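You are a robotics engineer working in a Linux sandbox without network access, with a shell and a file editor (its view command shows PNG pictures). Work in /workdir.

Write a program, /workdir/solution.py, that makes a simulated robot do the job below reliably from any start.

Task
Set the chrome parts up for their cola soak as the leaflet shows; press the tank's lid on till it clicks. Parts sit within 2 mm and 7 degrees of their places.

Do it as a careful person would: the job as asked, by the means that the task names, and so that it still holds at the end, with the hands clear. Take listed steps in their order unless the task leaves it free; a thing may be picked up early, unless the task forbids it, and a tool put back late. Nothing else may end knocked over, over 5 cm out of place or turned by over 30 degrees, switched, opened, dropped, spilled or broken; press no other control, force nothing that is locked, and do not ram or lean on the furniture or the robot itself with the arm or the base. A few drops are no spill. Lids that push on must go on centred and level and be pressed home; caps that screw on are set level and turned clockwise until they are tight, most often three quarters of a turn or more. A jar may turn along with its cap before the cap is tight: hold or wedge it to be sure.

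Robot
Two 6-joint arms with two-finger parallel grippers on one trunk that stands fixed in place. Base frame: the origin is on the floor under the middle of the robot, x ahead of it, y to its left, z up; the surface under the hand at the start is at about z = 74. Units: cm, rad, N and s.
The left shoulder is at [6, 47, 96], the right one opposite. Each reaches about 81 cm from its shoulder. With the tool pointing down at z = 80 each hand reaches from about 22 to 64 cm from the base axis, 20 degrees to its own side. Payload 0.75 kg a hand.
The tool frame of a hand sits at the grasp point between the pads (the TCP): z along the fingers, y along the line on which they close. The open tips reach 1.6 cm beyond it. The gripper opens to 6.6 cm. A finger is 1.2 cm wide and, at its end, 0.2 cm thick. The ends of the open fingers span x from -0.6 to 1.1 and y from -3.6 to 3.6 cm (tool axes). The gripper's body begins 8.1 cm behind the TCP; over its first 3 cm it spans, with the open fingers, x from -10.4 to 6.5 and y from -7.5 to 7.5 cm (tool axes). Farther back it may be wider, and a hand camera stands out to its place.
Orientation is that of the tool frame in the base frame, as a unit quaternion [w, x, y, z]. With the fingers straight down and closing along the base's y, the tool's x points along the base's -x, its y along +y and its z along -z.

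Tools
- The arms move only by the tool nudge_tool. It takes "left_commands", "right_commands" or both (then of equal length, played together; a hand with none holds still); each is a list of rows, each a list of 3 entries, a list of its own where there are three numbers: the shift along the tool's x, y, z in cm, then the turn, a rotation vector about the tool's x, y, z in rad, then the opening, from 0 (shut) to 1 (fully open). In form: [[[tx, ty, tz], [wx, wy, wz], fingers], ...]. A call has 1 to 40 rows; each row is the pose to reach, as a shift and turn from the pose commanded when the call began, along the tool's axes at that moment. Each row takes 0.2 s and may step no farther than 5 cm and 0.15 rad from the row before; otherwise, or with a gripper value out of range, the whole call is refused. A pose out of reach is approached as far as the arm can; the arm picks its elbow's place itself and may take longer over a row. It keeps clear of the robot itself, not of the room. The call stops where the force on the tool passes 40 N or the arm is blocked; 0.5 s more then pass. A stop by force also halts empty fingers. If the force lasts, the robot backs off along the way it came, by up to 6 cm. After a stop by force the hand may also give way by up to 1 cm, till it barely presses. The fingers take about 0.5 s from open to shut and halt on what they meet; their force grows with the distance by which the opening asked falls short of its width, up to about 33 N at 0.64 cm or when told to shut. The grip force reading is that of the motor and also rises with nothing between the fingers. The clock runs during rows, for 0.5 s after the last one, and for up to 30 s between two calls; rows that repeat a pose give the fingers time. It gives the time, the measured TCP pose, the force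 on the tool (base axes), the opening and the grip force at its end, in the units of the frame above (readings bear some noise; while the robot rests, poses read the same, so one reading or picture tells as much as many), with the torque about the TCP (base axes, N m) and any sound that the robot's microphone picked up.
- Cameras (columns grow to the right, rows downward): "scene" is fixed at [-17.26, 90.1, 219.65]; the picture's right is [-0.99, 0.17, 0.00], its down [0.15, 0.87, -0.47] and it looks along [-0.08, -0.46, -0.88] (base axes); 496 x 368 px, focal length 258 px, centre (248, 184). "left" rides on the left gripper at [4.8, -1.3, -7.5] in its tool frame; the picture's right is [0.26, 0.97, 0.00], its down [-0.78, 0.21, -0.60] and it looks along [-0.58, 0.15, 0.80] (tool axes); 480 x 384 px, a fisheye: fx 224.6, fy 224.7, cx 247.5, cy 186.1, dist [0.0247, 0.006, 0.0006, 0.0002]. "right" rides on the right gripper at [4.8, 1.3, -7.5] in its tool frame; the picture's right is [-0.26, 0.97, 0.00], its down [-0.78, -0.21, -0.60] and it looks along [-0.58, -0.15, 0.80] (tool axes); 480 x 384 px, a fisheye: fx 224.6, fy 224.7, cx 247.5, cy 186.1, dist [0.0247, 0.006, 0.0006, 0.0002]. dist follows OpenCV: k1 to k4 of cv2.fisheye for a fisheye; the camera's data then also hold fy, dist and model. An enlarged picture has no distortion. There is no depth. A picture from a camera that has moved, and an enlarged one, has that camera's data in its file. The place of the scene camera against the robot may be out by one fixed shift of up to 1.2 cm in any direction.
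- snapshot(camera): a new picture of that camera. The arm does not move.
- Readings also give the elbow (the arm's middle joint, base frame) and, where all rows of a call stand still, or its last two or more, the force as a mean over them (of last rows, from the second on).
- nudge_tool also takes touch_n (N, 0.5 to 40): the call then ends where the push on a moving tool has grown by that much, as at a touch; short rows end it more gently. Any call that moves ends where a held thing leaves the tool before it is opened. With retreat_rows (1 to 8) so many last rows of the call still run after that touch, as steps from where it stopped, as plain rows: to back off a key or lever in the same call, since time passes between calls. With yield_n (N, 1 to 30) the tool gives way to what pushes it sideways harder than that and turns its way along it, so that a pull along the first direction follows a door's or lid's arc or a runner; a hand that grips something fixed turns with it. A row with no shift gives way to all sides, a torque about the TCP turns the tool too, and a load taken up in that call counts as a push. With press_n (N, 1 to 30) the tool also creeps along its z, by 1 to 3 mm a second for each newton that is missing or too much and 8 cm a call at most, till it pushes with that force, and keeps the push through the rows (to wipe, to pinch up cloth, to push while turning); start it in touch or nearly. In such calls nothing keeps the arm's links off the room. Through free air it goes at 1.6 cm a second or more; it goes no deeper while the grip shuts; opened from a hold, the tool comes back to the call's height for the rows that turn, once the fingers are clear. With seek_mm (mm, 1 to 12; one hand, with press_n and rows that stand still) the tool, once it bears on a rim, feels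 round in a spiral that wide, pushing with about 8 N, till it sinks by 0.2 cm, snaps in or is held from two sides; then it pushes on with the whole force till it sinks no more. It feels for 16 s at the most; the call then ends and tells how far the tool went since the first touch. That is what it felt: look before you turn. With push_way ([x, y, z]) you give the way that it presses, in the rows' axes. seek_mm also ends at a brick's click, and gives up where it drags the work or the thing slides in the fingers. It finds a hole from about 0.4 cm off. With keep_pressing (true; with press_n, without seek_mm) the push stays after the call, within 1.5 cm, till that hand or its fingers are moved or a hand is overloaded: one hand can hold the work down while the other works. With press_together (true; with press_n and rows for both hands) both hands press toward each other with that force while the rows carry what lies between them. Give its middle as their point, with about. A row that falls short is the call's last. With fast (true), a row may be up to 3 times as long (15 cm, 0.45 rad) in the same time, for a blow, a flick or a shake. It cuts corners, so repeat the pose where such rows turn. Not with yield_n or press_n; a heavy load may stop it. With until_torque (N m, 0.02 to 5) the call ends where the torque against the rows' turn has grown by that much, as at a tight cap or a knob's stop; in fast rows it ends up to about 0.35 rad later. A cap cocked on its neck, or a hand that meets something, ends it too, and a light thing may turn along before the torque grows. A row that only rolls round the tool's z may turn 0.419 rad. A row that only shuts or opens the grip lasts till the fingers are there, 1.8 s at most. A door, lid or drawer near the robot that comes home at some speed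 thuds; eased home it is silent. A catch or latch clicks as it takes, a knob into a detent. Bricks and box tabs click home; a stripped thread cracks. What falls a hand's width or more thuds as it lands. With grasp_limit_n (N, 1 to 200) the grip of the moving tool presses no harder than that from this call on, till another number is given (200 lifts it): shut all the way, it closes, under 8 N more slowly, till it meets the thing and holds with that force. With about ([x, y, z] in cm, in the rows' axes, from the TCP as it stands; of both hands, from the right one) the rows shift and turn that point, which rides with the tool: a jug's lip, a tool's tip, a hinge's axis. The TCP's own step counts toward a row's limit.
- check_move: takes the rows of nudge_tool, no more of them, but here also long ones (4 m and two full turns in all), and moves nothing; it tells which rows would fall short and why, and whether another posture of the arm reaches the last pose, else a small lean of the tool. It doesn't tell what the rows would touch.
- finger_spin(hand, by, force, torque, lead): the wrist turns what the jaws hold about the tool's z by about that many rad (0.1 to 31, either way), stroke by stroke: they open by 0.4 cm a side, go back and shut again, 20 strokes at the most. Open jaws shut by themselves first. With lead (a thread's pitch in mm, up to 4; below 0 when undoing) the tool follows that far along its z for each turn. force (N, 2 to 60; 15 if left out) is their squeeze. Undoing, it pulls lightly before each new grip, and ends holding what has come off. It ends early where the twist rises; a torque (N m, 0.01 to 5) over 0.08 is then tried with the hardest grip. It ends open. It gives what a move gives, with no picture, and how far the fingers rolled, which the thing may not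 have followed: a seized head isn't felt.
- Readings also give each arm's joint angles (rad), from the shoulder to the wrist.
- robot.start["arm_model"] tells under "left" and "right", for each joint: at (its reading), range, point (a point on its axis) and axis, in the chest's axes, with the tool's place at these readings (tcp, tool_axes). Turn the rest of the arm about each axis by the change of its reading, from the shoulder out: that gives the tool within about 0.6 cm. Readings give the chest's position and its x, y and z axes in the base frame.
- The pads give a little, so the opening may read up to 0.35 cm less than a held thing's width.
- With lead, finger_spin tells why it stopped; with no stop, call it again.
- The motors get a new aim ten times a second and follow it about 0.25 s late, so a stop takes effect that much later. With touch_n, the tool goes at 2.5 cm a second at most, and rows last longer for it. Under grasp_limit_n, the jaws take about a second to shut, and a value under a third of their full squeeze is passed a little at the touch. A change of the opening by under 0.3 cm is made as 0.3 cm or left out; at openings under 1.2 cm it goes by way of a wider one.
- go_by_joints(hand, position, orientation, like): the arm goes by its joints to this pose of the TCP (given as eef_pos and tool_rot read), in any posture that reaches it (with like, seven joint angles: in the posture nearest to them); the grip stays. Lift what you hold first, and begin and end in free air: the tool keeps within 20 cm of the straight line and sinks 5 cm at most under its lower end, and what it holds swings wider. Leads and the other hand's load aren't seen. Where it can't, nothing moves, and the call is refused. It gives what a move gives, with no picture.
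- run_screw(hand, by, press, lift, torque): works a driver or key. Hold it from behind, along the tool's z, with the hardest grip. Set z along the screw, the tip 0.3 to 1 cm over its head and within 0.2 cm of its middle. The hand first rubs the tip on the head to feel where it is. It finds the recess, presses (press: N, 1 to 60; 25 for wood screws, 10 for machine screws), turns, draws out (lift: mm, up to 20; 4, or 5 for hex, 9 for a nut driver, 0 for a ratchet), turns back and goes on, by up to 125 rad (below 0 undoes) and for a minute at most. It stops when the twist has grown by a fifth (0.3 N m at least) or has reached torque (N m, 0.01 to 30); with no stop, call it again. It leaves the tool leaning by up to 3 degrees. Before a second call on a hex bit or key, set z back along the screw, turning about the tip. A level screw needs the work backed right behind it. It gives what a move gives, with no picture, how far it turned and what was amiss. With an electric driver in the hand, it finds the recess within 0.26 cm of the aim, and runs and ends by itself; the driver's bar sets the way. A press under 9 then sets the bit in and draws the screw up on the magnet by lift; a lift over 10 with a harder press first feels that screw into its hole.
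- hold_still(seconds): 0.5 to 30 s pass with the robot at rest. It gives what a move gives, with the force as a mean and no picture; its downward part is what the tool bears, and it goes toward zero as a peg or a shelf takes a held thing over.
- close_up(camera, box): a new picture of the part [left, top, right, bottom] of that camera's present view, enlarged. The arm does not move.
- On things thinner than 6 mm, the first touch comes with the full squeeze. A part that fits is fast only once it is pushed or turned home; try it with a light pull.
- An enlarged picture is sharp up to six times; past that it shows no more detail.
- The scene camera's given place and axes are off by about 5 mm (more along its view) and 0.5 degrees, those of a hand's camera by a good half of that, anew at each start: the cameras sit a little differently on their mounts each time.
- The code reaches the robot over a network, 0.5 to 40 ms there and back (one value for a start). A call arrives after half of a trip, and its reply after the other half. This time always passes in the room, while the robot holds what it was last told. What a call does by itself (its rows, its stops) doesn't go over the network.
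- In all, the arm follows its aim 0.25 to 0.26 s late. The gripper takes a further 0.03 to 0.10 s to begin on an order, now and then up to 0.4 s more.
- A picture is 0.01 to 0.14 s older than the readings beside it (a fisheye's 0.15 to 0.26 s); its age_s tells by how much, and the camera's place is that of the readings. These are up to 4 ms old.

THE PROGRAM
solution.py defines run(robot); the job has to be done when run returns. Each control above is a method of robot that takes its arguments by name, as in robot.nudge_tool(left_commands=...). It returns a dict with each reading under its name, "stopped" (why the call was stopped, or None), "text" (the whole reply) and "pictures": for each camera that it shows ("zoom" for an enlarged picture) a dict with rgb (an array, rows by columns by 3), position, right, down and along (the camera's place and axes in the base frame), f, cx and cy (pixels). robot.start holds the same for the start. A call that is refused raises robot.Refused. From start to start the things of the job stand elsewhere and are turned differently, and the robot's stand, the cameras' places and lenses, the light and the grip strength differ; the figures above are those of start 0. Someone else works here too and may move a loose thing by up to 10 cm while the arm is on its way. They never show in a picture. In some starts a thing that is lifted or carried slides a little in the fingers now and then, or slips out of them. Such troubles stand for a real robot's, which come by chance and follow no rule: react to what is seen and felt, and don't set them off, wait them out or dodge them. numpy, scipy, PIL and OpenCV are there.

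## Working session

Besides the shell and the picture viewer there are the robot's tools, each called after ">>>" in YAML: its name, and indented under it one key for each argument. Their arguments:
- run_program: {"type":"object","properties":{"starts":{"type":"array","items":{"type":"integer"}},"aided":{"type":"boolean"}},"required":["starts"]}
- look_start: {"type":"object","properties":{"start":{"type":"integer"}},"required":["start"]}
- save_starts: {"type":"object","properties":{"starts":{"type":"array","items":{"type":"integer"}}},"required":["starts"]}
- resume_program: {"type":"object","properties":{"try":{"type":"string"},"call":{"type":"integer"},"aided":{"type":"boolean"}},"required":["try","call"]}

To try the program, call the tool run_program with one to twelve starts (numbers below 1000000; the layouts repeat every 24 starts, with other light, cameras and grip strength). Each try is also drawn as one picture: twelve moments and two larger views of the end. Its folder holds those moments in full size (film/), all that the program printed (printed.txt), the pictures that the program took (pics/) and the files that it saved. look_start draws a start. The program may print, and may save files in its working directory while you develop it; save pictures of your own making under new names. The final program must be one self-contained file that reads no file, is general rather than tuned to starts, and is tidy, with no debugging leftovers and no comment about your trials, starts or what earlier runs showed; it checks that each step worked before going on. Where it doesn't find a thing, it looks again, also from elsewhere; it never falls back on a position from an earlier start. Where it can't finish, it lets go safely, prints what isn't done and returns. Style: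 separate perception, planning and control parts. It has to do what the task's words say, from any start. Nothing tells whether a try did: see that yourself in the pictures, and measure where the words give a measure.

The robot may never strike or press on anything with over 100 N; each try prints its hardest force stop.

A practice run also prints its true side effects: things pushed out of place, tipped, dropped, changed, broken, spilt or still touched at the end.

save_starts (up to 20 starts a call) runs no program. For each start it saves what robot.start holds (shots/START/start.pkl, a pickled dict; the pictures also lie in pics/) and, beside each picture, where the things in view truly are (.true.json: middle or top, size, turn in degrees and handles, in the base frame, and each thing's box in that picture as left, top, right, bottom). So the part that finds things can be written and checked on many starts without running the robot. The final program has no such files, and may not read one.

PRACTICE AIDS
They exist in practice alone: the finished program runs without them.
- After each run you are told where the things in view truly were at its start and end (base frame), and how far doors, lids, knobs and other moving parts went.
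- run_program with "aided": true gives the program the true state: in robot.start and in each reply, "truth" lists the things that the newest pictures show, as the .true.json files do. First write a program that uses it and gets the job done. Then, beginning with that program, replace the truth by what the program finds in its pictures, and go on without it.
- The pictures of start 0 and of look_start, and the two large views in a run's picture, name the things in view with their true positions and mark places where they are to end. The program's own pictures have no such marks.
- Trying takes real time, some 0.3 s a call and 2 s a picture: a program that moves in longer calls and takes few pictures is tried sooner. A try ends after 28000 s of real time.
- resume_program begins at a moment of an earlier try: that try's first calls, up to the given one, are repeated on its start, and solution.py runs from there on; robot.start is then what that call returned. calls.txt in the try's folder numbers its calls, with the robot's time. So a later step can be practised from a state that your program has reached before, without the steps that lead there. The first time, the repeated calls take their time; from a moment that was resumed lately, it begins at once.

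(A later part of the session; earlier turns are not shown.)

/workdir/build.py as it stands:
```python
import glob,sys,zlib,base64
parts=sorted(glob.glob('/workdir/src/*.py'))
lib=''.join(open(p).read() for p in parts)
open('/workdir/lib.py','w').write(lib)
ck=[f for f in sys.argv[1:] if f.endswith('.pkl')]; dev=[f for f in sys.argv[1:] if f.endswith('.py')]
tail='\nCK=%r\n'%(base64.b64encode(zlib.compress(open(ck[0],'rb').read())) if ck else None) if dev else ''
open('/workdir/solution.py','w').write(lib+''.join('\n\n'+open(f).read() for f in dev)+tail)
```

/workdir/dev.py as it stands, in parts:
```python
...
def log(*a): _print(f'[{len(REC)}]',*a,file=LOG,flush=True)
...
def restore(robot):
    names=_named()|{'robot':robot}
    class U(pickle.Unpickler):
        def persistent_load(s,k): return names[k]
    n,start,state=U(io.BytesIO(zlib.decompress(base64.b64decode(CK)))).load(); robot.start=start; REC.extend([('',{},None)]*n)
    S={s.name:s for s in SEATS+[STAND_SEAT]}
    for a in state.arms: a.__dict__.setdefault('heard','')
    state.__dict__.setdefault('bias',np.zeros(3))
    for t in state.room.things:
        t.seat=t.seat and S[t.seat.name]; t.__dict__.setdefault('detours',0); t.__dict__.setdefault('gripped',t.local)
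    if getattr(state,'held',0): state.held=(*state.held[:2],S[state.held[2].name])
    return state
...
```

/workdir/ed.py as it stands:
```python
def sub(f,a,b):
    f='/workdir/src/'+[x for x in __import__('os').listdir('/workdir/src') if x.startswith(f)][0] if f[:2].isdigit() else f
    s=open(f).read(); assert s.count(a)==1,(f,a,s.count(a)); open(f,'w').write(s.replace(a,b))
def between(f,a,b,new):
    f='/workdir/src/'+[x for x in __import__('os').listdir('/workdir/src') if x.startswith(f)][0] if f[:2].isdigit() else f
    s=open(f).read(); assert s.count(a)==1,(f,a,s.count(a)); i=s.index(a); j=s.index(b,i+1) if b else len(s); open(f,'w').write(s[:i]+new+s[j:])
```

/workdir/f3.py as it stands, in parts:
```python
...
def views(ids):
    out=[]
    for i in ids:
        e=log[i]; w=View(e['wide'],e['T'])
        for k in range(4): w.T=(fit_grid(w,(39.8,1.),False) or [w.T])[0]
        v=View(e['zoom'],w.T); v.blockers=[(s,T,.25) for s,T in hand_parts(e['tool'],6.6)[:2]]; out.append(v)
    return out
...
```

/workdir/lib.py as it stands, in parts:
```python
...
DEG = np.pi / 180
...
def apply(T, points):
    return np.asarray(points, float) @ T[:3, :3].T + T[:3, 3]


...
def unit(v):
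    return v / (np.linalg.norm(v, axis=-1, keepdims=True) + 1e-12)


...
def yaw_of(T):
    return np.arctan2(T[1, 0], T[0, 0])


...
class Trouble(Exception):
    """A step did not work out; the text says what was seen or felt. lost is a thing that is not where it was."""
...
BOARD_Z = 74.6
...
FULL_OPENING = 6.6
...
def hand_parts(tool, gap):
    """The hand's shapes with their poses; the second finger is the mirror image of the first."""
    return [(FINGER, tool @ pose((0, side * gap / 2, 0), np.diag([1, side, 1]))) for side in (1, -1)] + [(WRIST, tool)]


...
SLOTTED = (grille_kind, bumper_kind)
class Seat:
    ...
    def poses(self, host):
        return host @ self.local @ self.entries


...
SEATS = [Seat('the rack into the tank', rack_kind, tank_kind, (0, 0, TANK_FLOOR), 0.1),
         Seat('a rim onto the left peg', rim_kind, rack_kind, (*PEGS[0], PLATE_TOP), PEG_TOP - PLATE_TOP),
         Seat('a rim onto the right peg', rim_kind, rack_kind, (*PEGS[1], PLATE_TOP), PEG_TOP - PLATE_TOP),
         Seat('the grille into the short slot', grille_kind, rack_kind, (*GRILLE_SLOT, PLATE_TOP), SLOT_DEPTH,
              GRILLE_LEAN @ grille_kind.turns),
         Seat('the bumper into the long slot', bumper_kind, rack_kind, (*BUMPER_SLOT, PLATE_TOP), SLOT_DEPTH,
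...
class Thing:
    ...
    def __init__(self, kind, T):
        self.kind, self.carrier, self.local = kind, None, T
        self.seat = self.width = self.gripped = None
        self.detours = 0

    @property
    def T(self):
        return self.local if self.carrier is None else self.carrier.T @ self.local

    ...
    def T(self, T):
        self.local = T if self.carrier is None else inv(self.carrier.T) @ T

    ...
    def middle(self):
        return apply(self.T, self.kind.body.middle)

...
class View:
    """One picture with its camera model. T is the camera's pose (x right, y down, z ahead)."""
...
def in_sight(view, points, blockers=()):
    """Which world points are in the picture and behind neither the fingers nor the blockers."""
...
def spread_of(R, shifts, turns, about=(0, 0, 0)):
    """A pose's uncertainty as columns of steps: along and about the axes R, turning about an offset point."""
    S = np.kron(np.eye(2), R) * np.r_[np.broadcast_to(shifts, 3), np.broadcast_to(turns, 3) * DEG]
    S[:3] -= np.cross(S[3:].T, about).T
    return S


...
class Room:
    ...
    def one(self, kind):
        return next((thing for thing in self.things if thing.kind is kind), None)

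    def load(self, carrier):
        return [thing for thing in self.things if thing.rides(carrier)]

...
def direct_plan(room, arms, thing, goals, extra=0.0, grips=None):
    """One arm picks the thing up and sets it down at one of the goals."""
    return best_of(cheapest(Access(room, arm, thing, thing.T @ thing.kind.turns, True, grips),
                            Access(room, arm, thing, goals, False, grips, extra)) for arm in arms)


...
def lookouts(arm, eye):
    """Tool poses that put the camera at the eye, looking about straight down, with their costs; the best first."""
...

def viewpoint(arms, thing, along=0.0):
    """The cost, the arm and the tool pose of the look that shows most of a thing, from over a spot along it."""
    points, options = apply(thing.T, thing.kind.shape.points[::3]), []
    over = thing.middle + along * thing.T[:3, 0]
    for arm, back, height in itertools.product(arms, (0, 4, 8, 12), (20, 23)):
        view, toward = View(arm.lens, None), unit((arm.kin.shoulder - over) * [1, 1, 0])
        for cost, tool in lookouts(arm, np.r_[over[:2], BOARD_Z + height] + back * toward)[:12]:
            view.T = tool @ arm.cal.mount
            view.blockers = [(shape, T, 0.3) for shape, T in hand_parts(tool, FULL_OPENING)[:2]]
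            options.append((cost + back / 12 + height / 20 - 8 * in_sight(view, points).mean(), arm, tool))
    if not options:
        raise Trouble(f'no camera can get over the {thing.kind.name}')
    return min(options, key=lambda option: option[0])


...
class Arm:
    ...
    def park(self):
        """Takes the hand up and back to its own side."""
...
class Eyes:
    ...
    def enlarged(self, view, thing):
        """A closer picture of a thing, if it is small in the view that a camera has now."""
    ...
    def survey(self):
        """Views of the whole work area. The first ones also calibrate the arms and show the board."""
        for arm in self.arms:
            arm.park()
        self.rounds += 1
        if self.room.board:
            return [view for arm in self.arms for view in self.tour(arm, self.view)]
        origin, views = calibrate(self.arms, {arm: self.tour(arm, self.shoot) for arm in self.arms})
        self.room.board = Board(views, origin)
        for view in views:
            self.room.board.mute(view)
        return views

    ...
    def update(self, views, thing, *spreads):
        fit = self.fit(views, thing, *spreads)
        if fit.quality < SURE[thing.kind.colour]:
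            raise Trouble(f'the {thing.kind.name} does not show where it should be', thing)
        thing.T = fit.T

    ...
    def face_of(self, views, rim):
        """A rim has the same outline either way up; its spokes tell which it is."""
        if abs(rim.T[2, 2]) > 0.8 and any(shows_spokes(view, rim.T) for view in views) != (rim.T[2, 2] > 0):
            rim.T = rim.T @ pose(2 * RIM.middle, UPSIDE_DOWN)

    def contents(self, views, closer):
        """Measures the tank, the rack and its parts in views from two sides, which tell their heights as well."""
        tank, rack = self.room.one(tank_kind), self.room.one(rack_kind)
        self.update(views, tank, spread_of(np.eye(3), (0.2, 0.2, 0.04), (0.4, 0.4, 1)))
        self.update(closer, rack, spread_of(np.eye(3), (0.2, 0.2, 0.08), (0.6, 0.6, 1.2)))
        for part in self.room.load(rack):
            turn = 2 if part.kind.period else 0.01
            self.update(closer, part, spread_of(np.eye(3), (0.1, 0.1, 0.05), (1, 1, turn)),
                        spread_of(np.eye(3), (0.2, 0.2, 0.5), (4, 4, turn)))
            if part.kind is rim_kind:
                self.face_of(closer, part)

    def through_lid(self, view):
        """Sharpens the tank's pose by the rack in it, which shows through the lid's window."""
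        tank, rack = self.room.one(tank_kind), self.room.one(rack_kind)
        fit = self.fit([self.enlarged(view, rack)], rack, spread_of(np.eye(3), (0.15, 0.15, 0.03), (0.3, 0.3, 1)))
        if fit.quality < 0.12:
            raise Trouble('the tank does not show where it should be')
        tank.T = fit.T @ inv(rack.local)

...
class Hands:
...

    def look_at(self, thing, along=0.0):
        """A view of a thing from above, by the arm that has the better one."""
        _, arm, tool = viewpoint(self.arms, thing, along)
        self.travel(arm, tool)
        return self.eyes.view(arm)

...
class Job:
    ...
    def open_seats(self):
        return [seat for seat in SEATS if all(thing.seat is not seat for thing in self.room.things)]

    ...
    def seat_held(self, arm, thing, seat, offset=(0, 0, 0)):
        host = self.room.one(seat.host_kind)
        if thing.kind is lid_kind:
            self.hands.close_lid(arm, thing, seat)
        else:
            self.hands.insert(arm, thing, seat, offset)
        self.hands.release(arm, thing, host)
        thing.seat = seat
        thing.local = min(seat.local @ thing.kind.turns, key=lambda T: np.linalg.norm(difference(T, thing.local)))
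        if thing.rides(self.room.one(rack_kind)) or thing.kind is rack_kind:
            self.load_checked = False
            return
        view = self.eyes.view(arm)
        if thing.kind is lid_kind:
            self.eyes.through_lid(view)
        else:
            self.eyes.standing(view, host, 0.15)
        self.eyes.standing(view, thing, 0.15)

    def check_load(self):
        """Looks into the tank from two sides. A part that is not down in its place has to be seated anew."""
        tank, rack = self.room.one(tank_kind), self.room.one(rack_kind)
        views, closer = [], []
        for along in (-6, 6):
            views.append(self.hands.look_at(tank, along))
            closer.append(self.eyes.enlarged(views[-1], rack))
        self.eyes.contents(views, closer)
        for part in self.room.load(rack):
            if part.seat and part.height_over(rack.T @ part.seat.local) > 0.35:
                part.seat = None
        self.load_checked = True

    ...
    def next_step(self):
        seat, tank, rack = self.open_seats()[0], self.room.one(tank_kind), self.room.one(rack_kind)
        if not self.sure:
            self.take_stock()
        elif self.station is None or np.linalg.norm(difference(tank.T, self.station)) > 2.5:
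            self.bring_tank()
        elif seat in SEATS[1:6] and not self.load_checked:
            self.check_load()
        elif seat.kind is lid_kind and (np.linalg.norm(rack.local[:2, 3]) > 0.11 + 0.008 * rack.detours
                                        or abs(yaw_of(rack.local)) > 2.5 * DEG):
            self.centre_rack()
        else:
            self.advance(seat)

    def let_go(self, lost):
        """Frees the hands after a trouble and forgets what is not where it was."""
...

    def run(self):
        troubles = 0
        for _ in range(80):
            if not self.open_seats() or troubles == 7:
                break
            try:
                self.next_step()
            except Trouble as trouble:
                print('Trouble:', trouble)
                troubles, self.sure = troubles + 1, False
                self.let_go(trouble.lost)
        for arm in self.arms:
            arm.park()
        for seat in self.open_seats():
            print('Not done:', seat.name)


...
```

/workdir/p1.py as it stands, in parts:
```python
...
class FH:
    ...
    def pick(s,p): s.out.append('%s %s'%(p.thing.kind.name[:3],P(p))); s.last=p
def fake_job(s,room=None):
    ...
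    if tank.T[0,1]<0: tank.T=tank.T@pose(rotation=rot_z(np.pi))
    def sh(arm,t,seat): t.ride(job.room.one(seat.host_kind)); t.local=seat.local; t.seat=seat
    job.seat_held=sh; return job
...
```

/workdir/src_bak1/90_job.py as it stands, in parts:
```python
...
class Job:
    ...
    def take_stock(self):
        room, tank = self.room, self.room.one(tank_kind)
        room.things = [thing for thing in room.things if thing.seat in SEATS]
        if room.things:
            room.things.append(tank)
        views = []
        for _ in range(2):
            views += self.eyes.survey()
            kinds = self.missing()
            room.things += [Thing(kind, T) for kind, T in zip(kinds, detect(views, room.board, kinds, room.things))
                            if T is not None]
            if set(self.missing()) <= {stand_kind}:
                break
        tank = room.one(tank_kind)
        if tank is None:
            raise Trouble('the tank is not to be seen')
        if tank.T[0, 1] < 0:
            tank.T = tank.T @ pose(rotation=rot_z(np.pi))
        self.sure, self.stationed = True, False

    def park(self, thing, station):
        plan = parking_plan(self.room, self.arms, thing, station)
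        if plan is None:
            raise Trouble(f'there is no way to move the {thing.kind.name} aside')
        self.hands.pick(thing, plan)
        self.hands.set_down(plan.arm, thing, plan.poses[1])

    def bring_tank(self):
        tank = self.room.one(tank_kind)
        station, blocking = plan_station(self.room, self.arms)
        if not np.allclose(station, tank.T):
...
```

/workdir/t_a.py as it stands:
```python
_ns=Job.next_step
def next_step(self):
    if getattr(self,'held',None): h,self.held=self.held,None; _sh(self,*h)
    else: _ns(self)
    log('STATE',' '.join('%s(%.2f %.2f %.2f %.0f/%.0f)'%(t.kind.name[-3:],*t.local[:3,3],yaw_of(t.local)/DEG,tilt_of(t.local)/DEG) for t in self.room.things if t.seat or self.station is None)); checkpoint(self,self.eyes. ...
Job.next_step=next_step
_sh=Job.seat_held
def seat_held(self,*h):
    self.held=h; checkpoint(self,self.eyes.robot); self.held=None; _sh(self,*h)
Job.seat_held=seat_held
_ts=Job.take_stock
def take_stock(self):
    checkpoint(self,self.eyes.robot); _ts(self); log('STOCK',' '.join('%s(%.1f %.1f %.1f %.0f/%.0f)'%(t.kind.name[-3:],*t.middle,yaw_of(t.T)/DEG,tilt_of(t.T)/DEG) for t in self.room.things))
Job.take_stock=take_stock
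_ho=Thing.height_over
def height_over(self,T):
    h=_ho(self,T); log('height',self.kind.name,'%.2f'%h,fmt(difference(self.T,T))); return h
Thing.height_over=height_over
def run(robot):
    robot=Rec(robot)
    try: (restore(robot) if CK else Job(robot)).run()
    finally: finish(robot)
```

View /workdir/v/a.png

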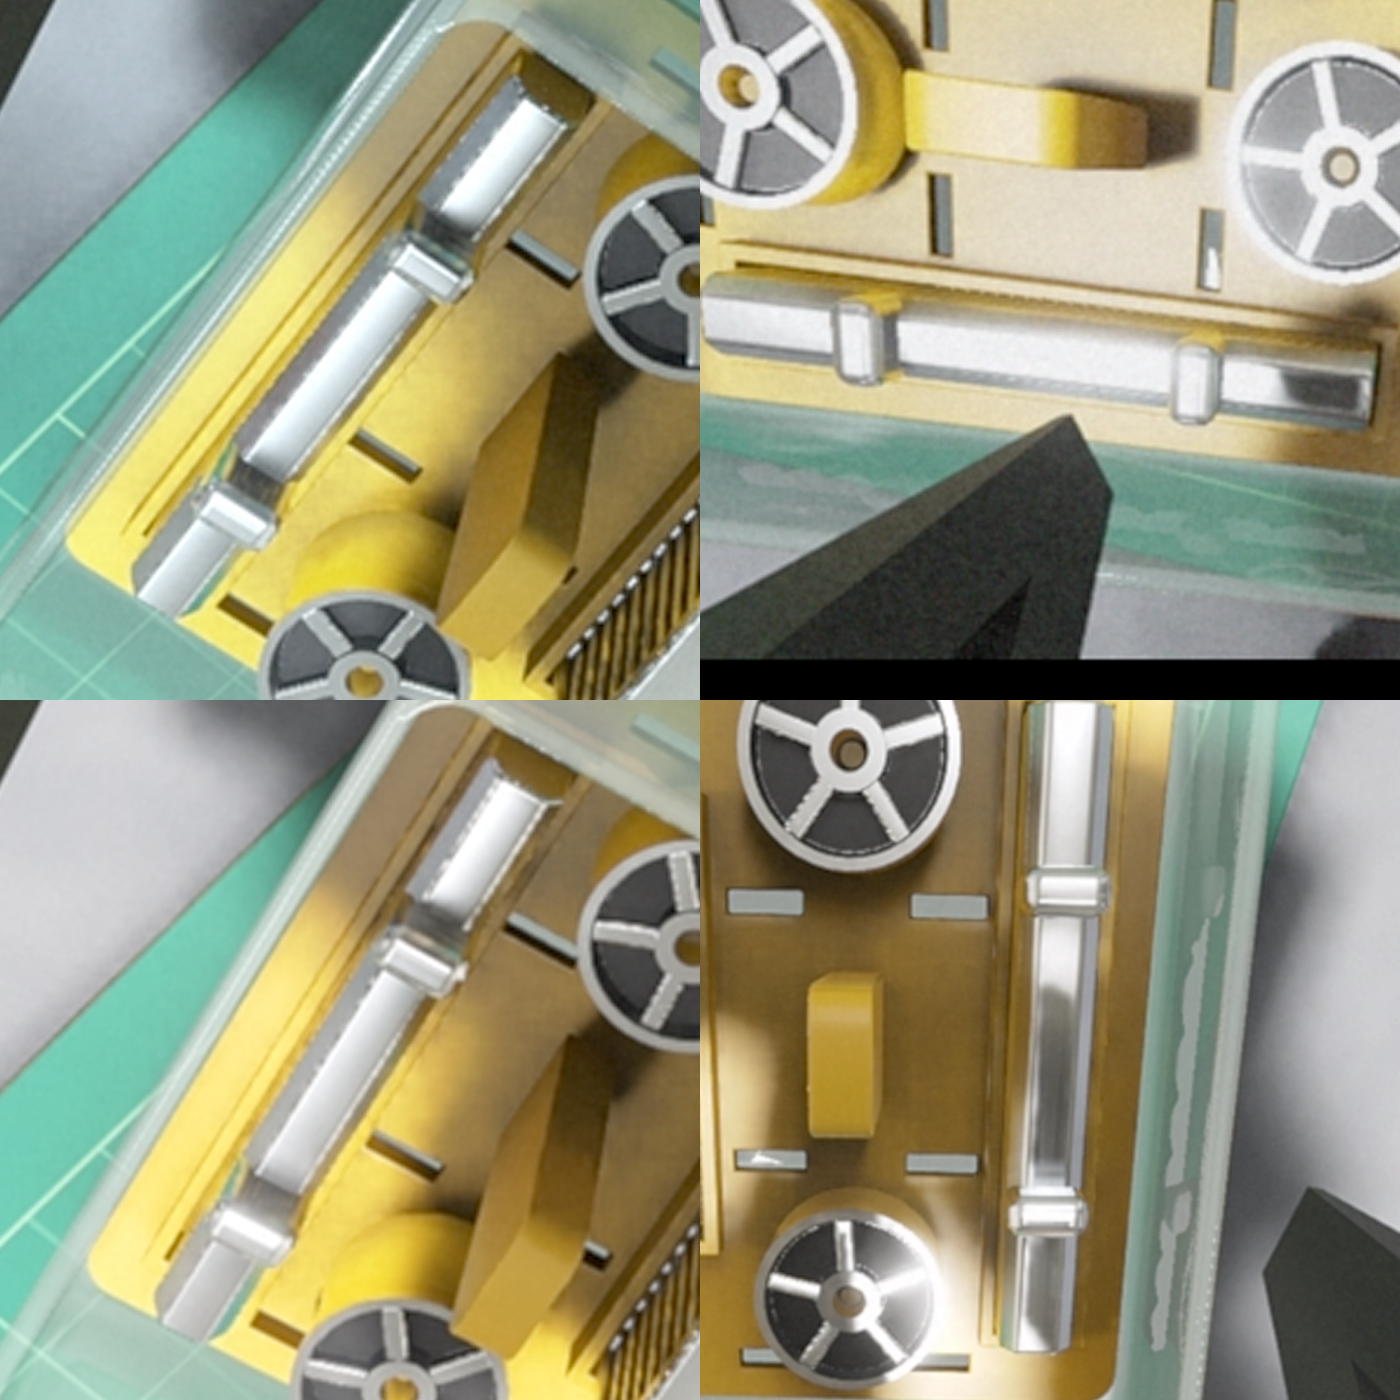

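```bash
cd /workdir && cat > e6.py <<'EOF'
from ed import *
between('65','def viewpoint',None,'''def viewpoint(arms, thing, earlier=None):
    """The cost, the arm and the tool pose of the look that shows most of a thing, well apart from an earlier view."""
    points, options = apply(thing.T, thing.kind.shape.points[::3]), []
    for arm, back, height, along in itertools.product(arms, (0, 4, 8, 12), (20, 23), (-7, 0, 7) if earlier else [0]):
        view, toward = View(arm.lens, None), unit((arm.kin.shoulder - thing.middle) * [1, 1, 0])
        eye = np.r_[thing.middle[:2], BOARD_Z + height] + back * toward + along * thing.T[:3, 0]
        if earlier and np.linalg.norm(eye - earlier.T[:3, 3]) < 12:
            continue
        for cost, tool in lookouts(arm, eye)[:12]:
            view.T = tool @ arm.cal.mount
            view.blockers = [(shape, T, 0.3) for shape, T in hand_parts(tool, FULL_OPENING)[:2]]
            cost += np.linalg.norm((eye - thing.middle)[:2]) / 12 + height / 20 - 8 * in_sight(view, points).mean()
            options.append((cost, arm, tool))
    if not options:
        raise Trouble(f'no camera can get over the {thing.kind.name}')
    return min(options, key=lambda option: option[0])
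''')
sub('80','def look_at(self, thing, along=0.0):','def look_at(self, thing, earlier=None):')
sub('80','viewpoint(self.arms, thing, along)','viewpoint(self.arms, thing, earlier)')
sub('25','        self.detours = 0\n','        self.detours = self.seatings = 0\n')
between('75','        for part in self.room.load(rack):\n            turn','    def through_lid','''        for part in self.room.load(rack):
            turns = (0.7, 3, 1) if part.kind in SLOTTED else (4, 4, 0.01)
            self.update(closer, part, spread_of(rack.T[:3, :3], (0.1, 0.1, 0.05), np.minimum(turns, 1)),
                        spread_of(rack.T[:3, :3], (0.2, 0.15, 0.4), turns))
            if part.kind is rim_kind:
                self.face_of(closer, part)

''')
between('90','        for along in (-6, 6):','    def next_step','''        for _ in range(2):
            views.append(self.hands.look_at(tank, *views))
            closer.append(self.eyes.enlarged(views[-1], rack))
        self.eyes.contents(views, closer)
        for part in self.room.load(rack):
            if part.seat and part.height_over(rack.T @ part.seat.local) > 0.4 + 0.08 * part.seatings:
                part.seat = None
        self.load_checked = True

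    def rack_centred(self):
        rack = self.room.one(rack_kind)
        return np.linalg.norm(rack.local[:2, 3]) < 0.1 + 0.008 * rack.seatings and abs(yaw_of(rack.local)) < 2.5 * DEG

    def centre_rack(self):
        """The rack has play in the tank, and may have shifted while it was loaded."""
        tank, rack = self.room.one(tank_kind), self.room.one(rack_kind)
        plan = direct_plan(self.room, self.arms, rack, SEATS[0].poses(tank.T))
        if plan is None or rack.seatings > 9:
            raise Trouble('the rack does not sit in the middle of the tank')
        self.bias = (self.bias - 0.6 * rack.local[:3, 3] * [1, 1, 0] * (rack.seatings > 1)).clip(-0.15, 0.15)
        self.hands.pick(plan)
        self.seat_held(plan.arm, rack, SEATS[0], self.bias)

''')
between('90','        elif seat.kind is lid_kind and (np','            self.centre_rack()','''        elif seat.kind is lid_kind and not self.rack_centred():
''')
sub('90',"seat, tank, rack = self.open_seats()[0], self.room.one(tank_kind), self.room.one(rack_kind)","seat, tank = self.open_seats()[0], self.room.one(tank_kind)")
sub('90','''        thing.seat = seat
        thing.local = min''','''        thing.seat, thing.seatings = seat, thing.seatings + 1
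        thing.local = min''')
between('90','    def run(self):','        for arm in self.arms:\n            arm.park()','''    def run(self):
        troubles = 0
        for _ in range(100):
            if not self.open_seats() or troubles == 12:
                break
            try:
                self.next_step()
            except Exception as trouble:
                print('Trouble:', trouble)
                troubles, self.sure = troubles + 1, False
                self.let_go(getattr(trouble, 'lost', None))
''')
sub('dev.py',"t.__dict__.setdefault('detours',0);","t.__dict__.setdefault('detours',0); t.__dict__.setdefault('seatings',int(bool(t.seat)));")
sub('t_a.py','''    else: _ns(self)
''','''    else:
        try: _ns(self)
        except Exception as e:
            import traceback; log('TROUBLE',repr(e) if isinstance(e,Trouble) else traceback.format_exc()); raise
''')
EOF
python3 e6.py && python3 build.py dev.py t_a.py && python3 -c "import lib" && sed -i 's/def sh(arm,t,seat): t.ride/def sh(arm,t,seat,*a): t.ride/' p1.py && python3 p1.py 0
```

```text
0 st(44,8,12) | rac l1.6 rim l0.5 rim l0.6 gri l0.3 >bum r0.9(33,-2) bum l0.4 lid r2.5 fun r1.2 6s
```

>>> run_program:
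  starts: [10,11,13,14,15,16]

```text
start 10: the program ran to its end; ended at 795 s after 639 calls; force stops 0; side effects: none; picture: runs/030_start10/film.png
truly, at the start (base frame, cm): yellow soak rack middle [35.4, 11.7, 76.7], turned 88.0 degrees; large chrome rim middle [49.0, 30.5, 75.5], turned -78.0 degrees; large chrome rim middle [36.3, -6.6, 75.2], turned 12.0 degrees; large chrome grille middle [55.8, 17.3, 76.1], turned 76.0 degrees; long chrome bumper middle [36.5, -17.1, 75.8], turned -67.0 degrees; small red funnel middle [44.8, -0.3, 77.1], turned -7.0 degrees; blue tank lid middle [58.9, -21.7, 76.0], turned 76.0 degrees; wooden funnel stand middle [45.3, -20.5, 75.6], turned -90.0 degrees; shipping label middle [45.5, -43.0, 81.5], turned -90.0 degrees; glass soak tank middle [57.8, 1.0, 77.7], turned -90.0 degrees; label feeder middle [48.1, -43.0, 77.7], turned -90.0 degrees; green project board middle [64.8, 1.0, 74.3], turned -90.0 degrees
truly, at the end (base frame, cm): yellow soak rack middle [44.5, 4.4, 77.4], turned -77.0 degrees; large chrome rim middle [43.5, 9.0, 76.4], turned -125.0 degrees; large chrome rim middle [45.5, -0.2, 76.4], turned -36.0 degrees; large chrome grille middle [48.0, 5.2, 77.0], turned 103.0 degrees; long chrome bumper middle [41.0, 3.7, 76.8], turned 103.0 degrees; small red funnel middle [44.5, 4.4, 83.5], turned -79.0 degrees; blue tank lid middle [44.5, 4.5, 81.4], turned 103.0 degrees; shipping label middle [45.5, -43.0, 81.5], turned -90.0 degrees; label feeder middle [48.1, -43.0, 77.7], turned -90.0 degrees; brown carton left wall middle [28.0, -59.0, 74.8], turned to 2.0 degrees (shut 90.0, open 0.0); wooden funnel stand middle [45.3, -20.5, 75.6], turned -90.0 degrees; brown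 carton left bottom flap middle [19.5, -59.0, 74.8], turned to 0.0 degrees (shut 90.0, open 0.0); brown carton left top flap middle [36.5, -59.0, 74.8], turned to 0.0 degrees (shut 90.0, open 0.0); teal club t-shirt middle [50.5, 54.1, 78.1], its own corners (two of the hem, then the upper outer ends) [[36.9, 58.5, 74.2], [50.5, 55.9, 74.1], [41.9, 46.4, 74.3], [43.5, 62.0, 74.1]], the middle of its top edge [64.4, 53.2, 74.9], 13% lying open; brown carton middle [28.0, -62.5, 74.2], turned -90.0 degrees; brown carton front bottom flap middle [19.1, -62.5, 74.2], turned to 0.0 degrees (shut 90.0, open 0.0)
truly, parts that move: brown carton left wall turns from 90 (shut) to 0 (open) degrees: 2 at the start, 2 to 2 on the way, 2 at the end; brown carton left bottom flap turns from 90 (shut) to 0 (open) degrees: 0 at the start, 0 to 0 on the way, 0 at the end; brown carton left top flap turns from 90 (shut) to 0 (open) degrees: 0 at the start, 0 to 0 on the way, 0 at the end; brown carton front bottom flap turns from 90 (shut) to 0 (open) degrees: 0 at the start, 0 to 0 on the way, 0 at the end; brown carton front top flap turns from 90 (shut) to 0 (open) degrees: 0 at the start, 0 to 0 on the way, 0 at the end

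start 11: the program ran to its end; ended at 1148 s after 973 calls; force stops 0; side effects: none; picture: runs/030_start11/film.png
truly, at the start (base frame, cm): yellow soak rack middle [60.5, 32.2, 76.9], turned -117.0 degrees; large chrome rim middle [41.7, 39.9, 75.5], turned 5.0 degrees; large chrome rim middle [45.4, -2.8, 75.5], turned 166.0 degrees; large chrome grille middle [36.1, 2.7, 75.5], turned 74.0 degrees; long chrome bumper middle [38.8, -9.0, 75.9], turned -173.0 degrees; small red funnel middle [38.2, -18.6, 77.1], turned -96.0 degrees; blue tank lid middle [59.8, -17.5, 76.0], turned -90.0 degrees; wooden funnel stand middle [45.3, -15.5, 75.6], turned -90.0 degrees; shipping label middle [45.5, -38.0, 81.5], turned -90.0 degrees; label feeder middle [48.1, -38.0, 77.7], turned -90.0 degrees; glass soak tank middle [57.8, 6.0, 77.7], turned -90.0 degrees; blue rim set box middle [48.0, -52.5, 75.5], turned -90.0 degrees; brown carton left top flap middle [36.5, -54.0, 74.8], turned to 0.0 degrees (shut 90.0, open 0.0); brown carton left wall middle [28.0, -54.0, 74.8], turned to 2.0 degrees (shut 90.0, open 0.0)
truly, at the end (base frame, cm): yellow soak rack middle [43.1, -0.9, 77.4], turned -86.0 degrees; large chrome rim middle [42.8, 3.8, 76.4], turned -79.0 degrees; large chrome rim middle [43.5, -5.6, 76.4], turned 5.0 degrees; large chrome grille middle [46.8, -0.6, 77.0], turned 94.0 degrees; long chrome bumper middle [39.5, -1.2, 76.8], turned -86.0 degrees; small red funnel middle [43.1, -0.9, 83.5], turned 122.0 degrees; blue tank lid middle [43.1, -0.9, 81.4], turned -87.0 degrees; shipping label middle [45.5, -38.0, 81.5], turned -90.0 degrees; brown carton left wall middle [28.0, -54.0, 74.8], turned to 2.0 degrees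 (shut 90.0, open 0.0); label feeder middle [48.1, -38.0, 77.7], turned -90.0 degrees; brown carton left bottom flap middle [19.5, -54.0, 74.8], turned to 0.0 degrees (shut 90.0, open 0.0); brown carton left top flap middle [36.5, -54.0, 74.8], turned to 0.0 degrees (shut 90.0, open 0.0); brown carton middle [28.0, -57.5, 74.2], turned -90.0 degrees; brown carton front bottom flap middle [19.1, -57.5, 74.2], turned to 0.0 degrees (shut 90.0, open 0.0); brown carton front top flap middle [36.9, -57.5, 74.2], turned to 0.0 degrees (shut 90.0, open 0.0); blue rim set box middle [48.0, -52.5, 75.5], turned -90.0 degrees
truly, parts that move: brown carton left top flap turns from 90 (shut) to 0 (open) degrees: 0 at the start, 0 to 0 on the way, 0 at the end; brown carton left wall turns from 90 (shut) to 0 (open) degrees: 2 at the start, 2 to 2 on the way, 2 at the end; brown carton left bottom flap turns from 90 (shut) to 0 (open) degrees: 0 at the start, 0 to 0 on the way, 0 at the end; brown carton front bottom flap turns from 90 (shut) to 0 (open) degrees: 0 at the start, 0 to 0 on the way, 0 at the end; brown carton front top flap turns from 90 (shut) to 0 (open) degrees: 0 at the start, 0 to 0 on the way, 0 at the end; brown carton back top flap turns from 90 (shut) to 0 (open) degrees: 0 at the start, 0 to 0 on the way, 0 at the end
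Trouble: the rack does not show where it should be
Trouble: the tank does not show where it should be
Trouble: the tank does not show where it should be

start 13: the program ran to its end; ended at 1788 s after 1237 calls; force stops 0; side effects: none; picture: runs/030_start13/film.png
truly, at the start (base frame, cm): yellow soak rack middle [34.8, 12.8, 76.7], turned -104.0 degrees; large chrome rim middle [46.2, 28.8, 75.5], turned -111.0 degrees; large chrome rim middle [41.2, -1.0, 75.5], turned 101.0 degrees; large chrome grille middle [38.2, -10.7, 76.1], turned 46.0 degrees; long chrome bumper middle [57.6, 19.5, 75.9], turned 79.0 degrees; small red funnel middle [37.0, -29.3, 76.5], turned 76.0 degrees; blue tank lid middle [59.8, -27.5, 76.0], turned -90.0 degrees; wooden funnel stand middle [45.3, -25.5, 75.6], turned -90.0 degrees; glass soak tank middle [57.8, -4.0, 77.7], turned -90.0 degrees; shipping label middle [45.5, -48.0, 81.5], turned -90.0 degrees; green project board middle [64.8, -4.0, 74.3], turned -90.0 degrees
truly, at the end (base frame, cm): yellow soak rack middle [45.1, -6.3, 77.4], turned -80.0 degrees; large chrome rim middle [46.0, -10.9, 76.4], turned 34.0 degrees; large chrome rim middle [44.3, -1.6, 76.4], turned 157.0 degrees; large chrome grille middle [48.7, -5.6, 77.0], turned -80.0 degrees; long chrome bumper middle [41.6, -7.0, 76.8], turned -80.0 degrees; small red funnel middle [37.0, -29.3, 76.5], turned 76.0 degrees; blue tank lid middle [59.8, -27.5, 76.0], turned -90.0 degrees; shipping label middle [45.5, -48.0, 81.5], turned -90.0 degrees; wooden funnel stand middle [45.3, -25.5, 75.6], turned -90.0 degrees; label feeder middle [48.1, -48.0, 77.7], turned -90.0 degrees; teal club t-shirt middle [50.5, 49.1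, 78.1], its own corners (two of the hem, then the upper outer ends) [[36.9, 53.5, 74.2], [50.5, 50.9, 74.1], [41.9, 41.4, 74.3], [43.5, 57.0, 74.1]], the middle of its top edge [64.4, 48.2, 74.9], 13% lying open; brown carton left wall middle [28.0, -64.0, 74.8], turned to 2.0 degrees (shut 90.0, open 0.0); brown carton left bottom flap middle [19.5, -64.0, 74.8], turned to 0.0 degrees (shut 90.0, open 0.0); brown carton left top flap middle [36.5, -64.0, 74.8], turned to 0.0 degrees (shut 90.0, open 0.0); brown carton middle [28.0, -67.5, 74.2], turned -90.0 degrees; brown carton front bottom flap middle [19.1, -67.5, 74.2], turned to 0.0 degrees (shut 90.0, open 0.0)
truly, parts that move: brown carton left wall turns from 90 (shut) to 0 (open) degrees: 2 at the start, 2 to 2 on the way, 2 at the end; brown carton left bottom flap turns from 90 (shut) to 0 (open) degrees: 0 at the start, 0 to 0 on the way, 0 at the end; brown carton left top flap turns from 90 (shut) to 0 (open) degrees: 0 at the start, 0 to 0 on the way, 0 at the end; brown carton front bottom flap turns from 90 (shut) to 0 (open) degrees: 0 at the start, 0 to 0 on the way, 0 at the end; brown carton front top flap turns from 90 (shut) to 0 (open) degrees: 0 at the start, 0 to 0 on the way, 0 at the end
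Trouble: the fingers did not get round the bumper
Trouble: the fingers stand at 0.0 cm and do not hold the bumper
Trouble: no hand can bring the bumper to its place
Trouble: no hand can bring the bumper to its place
Trouble: no hand can bring the bumper to its place
Trouble: no hand can bring the bumper to its place
Trouble: no hand can bring the bumper to its place
Trouble: no hand can bring the bumper to its place
Trouble: no hand can bring the bumper to its place
Trouble: no hand can bring the bumper to its place
Trouble: no hand can bring the bumper to its place
Trouble: no hand can bring the bumper to its place
Not done: the bumper into the long slot
Not done: the lid onto the tank
Not done: the funnel into the lid's neck

start 14: the program ran to its end; ended at 806 s after 671 calls; force stops 0; side effects: none; picture: runs/030_start14/film.png
truly, at the start (base frame, cm): yellow soak rack middle [59.3, 18.5, 76.9], turned -90.0 degrees; large chrome rim middle [60.6, 29.3, 75.5], turned 13.0 degrees; large chrome rim middle [36.7, 10.8, 75.3], turned -145.0 degrees; large chrome grille middle [40.1, 0.2, 76.1], turned -126.0 degrees; long chrome bumper middle [41.3, -7.1, 75.9], turned -172.0 degrees; small red funnel middle [37.0, -19.2, 76.5], turned -46.0 degrees; blue tank lid middle [58.6, -29.1, 76.0], turned 87.0 degrees; glass soak tank middle [57.8, -4.0, 77.7], turned -90.0 degrees; wooden funnel stand middle [45.3, -25.5, 75.6], turned -90.0 degrees
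truly, at the end (base frame, cm): yellow soak rack middle [44.8, -6.6, 77.4], turned -81.0 degrees; large chrome rim middle [45.5, -11.3, 76.4], turned -7.0 degrees; large chrome rim middle [44.1, -2.0, 76.4], turned -93.0 degrees; large chrome grille middle [48.3, -6.0, 77.0], turned -81.0 degrees; long chrome bumper middle [41.3, -7.2, 76.8], turned -81.0 degrees; small red funnel middle [44.8, -6.6, 83.5], turned -179.0 degrees; blue tank lid middle [44.7, -6.6, 81.4], turned 99.0 degrees; shipping label middle [45.5, -48.0, 81.5], turned -90.0 degrees; wooden funnel stand middle [45.3, -25.5, 75.6], turned -90.0 degrees; label feeder middle [48.1, -48.0, 77.7], turned -90.0 degrees; teal club t-shirt middle [50.5, 49.1, 78.1], its own corners (two of the hem, then the upper outer ends) [[36.9, 53.5, 74.2], [50.5, 50.9, 74.1], [41.9, 41.4, 74.3], [43.5, 57.0, 74.1]], the middle of its top edge [64.4, 48.2, 74.9], 13% lying open; brown carton left wall middle [28.0, -64.0, 74.8], turned to 2.0 degrees (shut 90.0, open 0.0); brown carton left bottom flap middle [19.5, -64.0, 74.8], turned to 0.0 degrees (shut 90.0, open 0.0); brown carton left top flap middle [36.5, -64.0, 74.8], turned to 0.0 degrees (shut 90.0, open 0.0); brown carton middle [28.0, -67.5, 74.2], turned -90.0 degrees; brown carton front bottom flap middle [19.1, -67.5, 74.2], turned to 0.0 degrees (shut 90.0, open 0.0)
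truly, parts that move: brown carton left wall turns from 90 (shut) to 0 (open) degrees: 2 at the start, 2 to 2 on the way, 2 at the end; brown carton left bottom flap turns from 90 (shut) to 0 (open) degrees: 0 at the start, 0 to 0 on the way, 0 at the end; brown carton left top flap turns from 90 (shut) to 0 (open) degrees: 0 at the start, 0 to 0 on the way, 0 at the end; brown carton front bottom flap turns from 90 (shut) to 0 (open) degrees: 0 at the start, 0 to 0 on the way, 0 at the end; brown carton front top flap turns from 90 (shut) to 0 (open) degrees: 0 at the start, 0 to 0 on the way, 0 at the end

start 15: the program ran to its end; ended at 838 s after 680 calls; force stops 0; side effects: none; picture: runs/030_start15/film.png
truly, at the start (base frame, cm): yellow soak rack middle [55.1, 30.1, 76.9], turned -80.0 degrees; large chrome rim middle [36.4, 37.0, 75.2], turned 156.0 degrees; large chrome rim middle [40.4, 29.0, 75.5], turned 50.0 degrees; large chrome grille middle [39.7, 8.3, 76.1], turned -108.0 degrees; long chrome bumper middle [36.3, -13.7, 75.8], turned 127.0 degrees; small red funnel middle [38.8, -2.9, 77.1], turned -115.0 degrees; blue tank lid middle [59.8, -17.5, 76.0], turned -90.0 degrees; wooden funnel stand middle [45.3, -15.5, 75.6], turned -90.0 degrees; glass soak tank middle [57.8, 6.0, 77.7], turned -90.0 degrees; shipping label middle [45.5, -38.0, 81.5], turned -90.0 degrees; label feeder middle [48.1, -38.0, 77.7], turned -90.0 degrees; green project board middle [64.8, 6.0, 74.3], turned -90.0 degrees
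truly, at the end (base frame, cm): yellow soak rack middle [44.5, 10.3, 77.4], turned -89.0 degrees; large chrome rim middle [44.6, 5.6, 76.4], turned -98.0 degrees; large chrome rim middle [44.5, 15.0, 76.4], turned 5.0 degrees; large chrome grille middle [48.2, 10.3, 77.0], turned -89.0 degrees; long chrome bumper middle [41.0, 10.3, 76.8], turned -89.0 degrees; small red funnel middle [44.5, 10.3, 83.5], turned -104.0 degrees; blue tank lid middle [44.5, 10.4, 81.4], turned -89.0 degrees; shipping label middle [45.5, -38.0, 81.5], turned -90.0 degrees; brown carton left wall middle [28.0, -54.0, 74.8], turned to 2.0 degrees (shut 90.0, open 0.0); label feeder middle [48.1, -38.0, 77.7], turned -90.0 degrees; brown carton left bottom flap middle [19.5, -54.0, 74.8], turned to 0.0 degrees (shut 90.0, open 0.0); brown carton left top flap middle [36.5, -54.0, 74.8], turned to 0.0 degrees (shut 90.0, open 0.0); brown carton middle [28.0, -57.5, 74.2], turned -90.0 degrees; brown carton front bottom flap middle [19.1, -57.5, 74.2], turned to 0.0 degrees (shut 90.0, open 0.0); brown carton front top flap middle [36.9, -57.5, 74.2], turned to 0.0 degrees (shut 90.0, open 0.0); blue rim set box middle [48.0, -52.5, 75.5], turned -90.0 degrees
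truly, parts that move: brown carton left wall turns from 90 (shut) to 0 (open) degrees: 2 at the start, 2 to 2 on the way, 2 at the end; brown carton left bottom flap turns from 90 (shut) to 0 (open) degrees: 0 at the start, 0 to 0 on the way, 0 at the end; brown carton left top flap turns from 90 (shut) to 0 (open) degrees: 0 at the start, 0 to 0 on the way, 0 at the end; brown carton front bottom flap turns from 90 (shut) to 0 (open) degrees: 0 at the start, 0 to 0 on the way, 0 at the end; brown carton front top flap turns from 90 (shut) to 0 (open) degrees: 0 at the start, 0 to 0 on the way, 0 at the end
Trouble: the fingers did not get round the rim

start 16: the program ran to its end; ended at 933 s after 722 calls; force stops 0; side effects: none; picture: runs/030_start16/film.png
truly, at the start (base frame, cm): yellow soak rack middle [58.3, 10.7, 76.9], turned 93.0 degrees; large chrome rim middle [37.3, 22.8, 75.4], turned -10.0 degrees; large chrome rim middle [44.3, -3.9, 75.5], turned -93.0 degrees; large chrome grille middle [38.3, 11.4, 76.1], turned -51.0 degrees; long chrome bumper middle [35.8, -23.0, 75.8], turned 177.0 degrees; small red funnel middle [33.9, -11.9, 76.5], turned -63.0 degrees; blue tank lid middle [60.6, -27.1, 76.0], turned 177.0 degrees; glass soak tank middle [57.8, -9.0, 77.7], turned -90.0 degrees; wooden funnel stand middle [45.3, -30.5, 75.6], turned -90.0 degrees; green project board middle [64.8, -9.0, 74.3], turned -90.0 degrees
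truly, at the end (base frame, cm): yellow soak rack middle [46.1, -10.4, 77.4], turned -80.0 degrees; large chrome rim middle [46.9, -15.0, 76.4], turned -13.0 degrees; large chrome rim middle [45.3, -5.8, 76.4], turned 53.0 degrees; large chrome grille middle [49.7, -9.8, 77.0], turned -80.0 degrees; long chrome bumper middle [42.5, -11.1, 76.8], turned 100.0 degrees; small red funnel middle [46.0, -10.4, 83.5], turned 64.0 degrees; blue tank lid middle [46.0, -10.4, 81.4], turned -80.0 degrees; shipping label middle [45.5, -53.0, 81.5], turned -90.0 degrees; wooden funnel stand middle [45.3, -30.5, 75.6], turned -90.0 degrees; teal club t-shirt middle [50.5, 44.1, 78.1], its own corners (two of the hem, then the upper outer ends) [[36.9, 48.5, 74.2], [50.5, 45.9, 74.1], [41.9, 36.4, 74.3], [43.5, 52.0, 74.1]], the middle of its top edge [64.4, 43.2, 74.9], 13% lying open; label feeder middle [48.1, -53.0, 77.7], turned -90.0 degrees; glass soak tank middle [46.0, -10.4, 77.7], turned -80.0 degrees; brown carton left wall middle [28.0, -69.0, 74.8], turned to 2.0 degrees (shut 90.0, open 0.0); brown carton left bottom flap middle [19.5, -69.0, 74.8], turned to 0.0 degrees (shut 90.0, open 0.0); brown carton left top flap middle [36.5, -69.0, 74.8], turned to 0.0 degrees (shut 90.0, open 0.0)
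truly, parts that move: brown carton left wall turns from 90 (shut) to 0 (open) degrees: 2 at the start, 2 to 2 on the way, 2 at the end; brown carton left bottom flap turns from 90 (shut) to 0 (open) degrees: 0 at the start, 0 to 0 on the way, 0 at the end; brown carton left top flap turns from 90 (shut) to 0 (open) degrees: 0 at the start, 0 to 0 on the way, 0 at the end; brown carton front top flap turns from 90 (shut) to 0 (open) degrees: 0 at the start, 0 to 0 on the way, 0 at the end
Trouble: the fingers did not get round the tank
```

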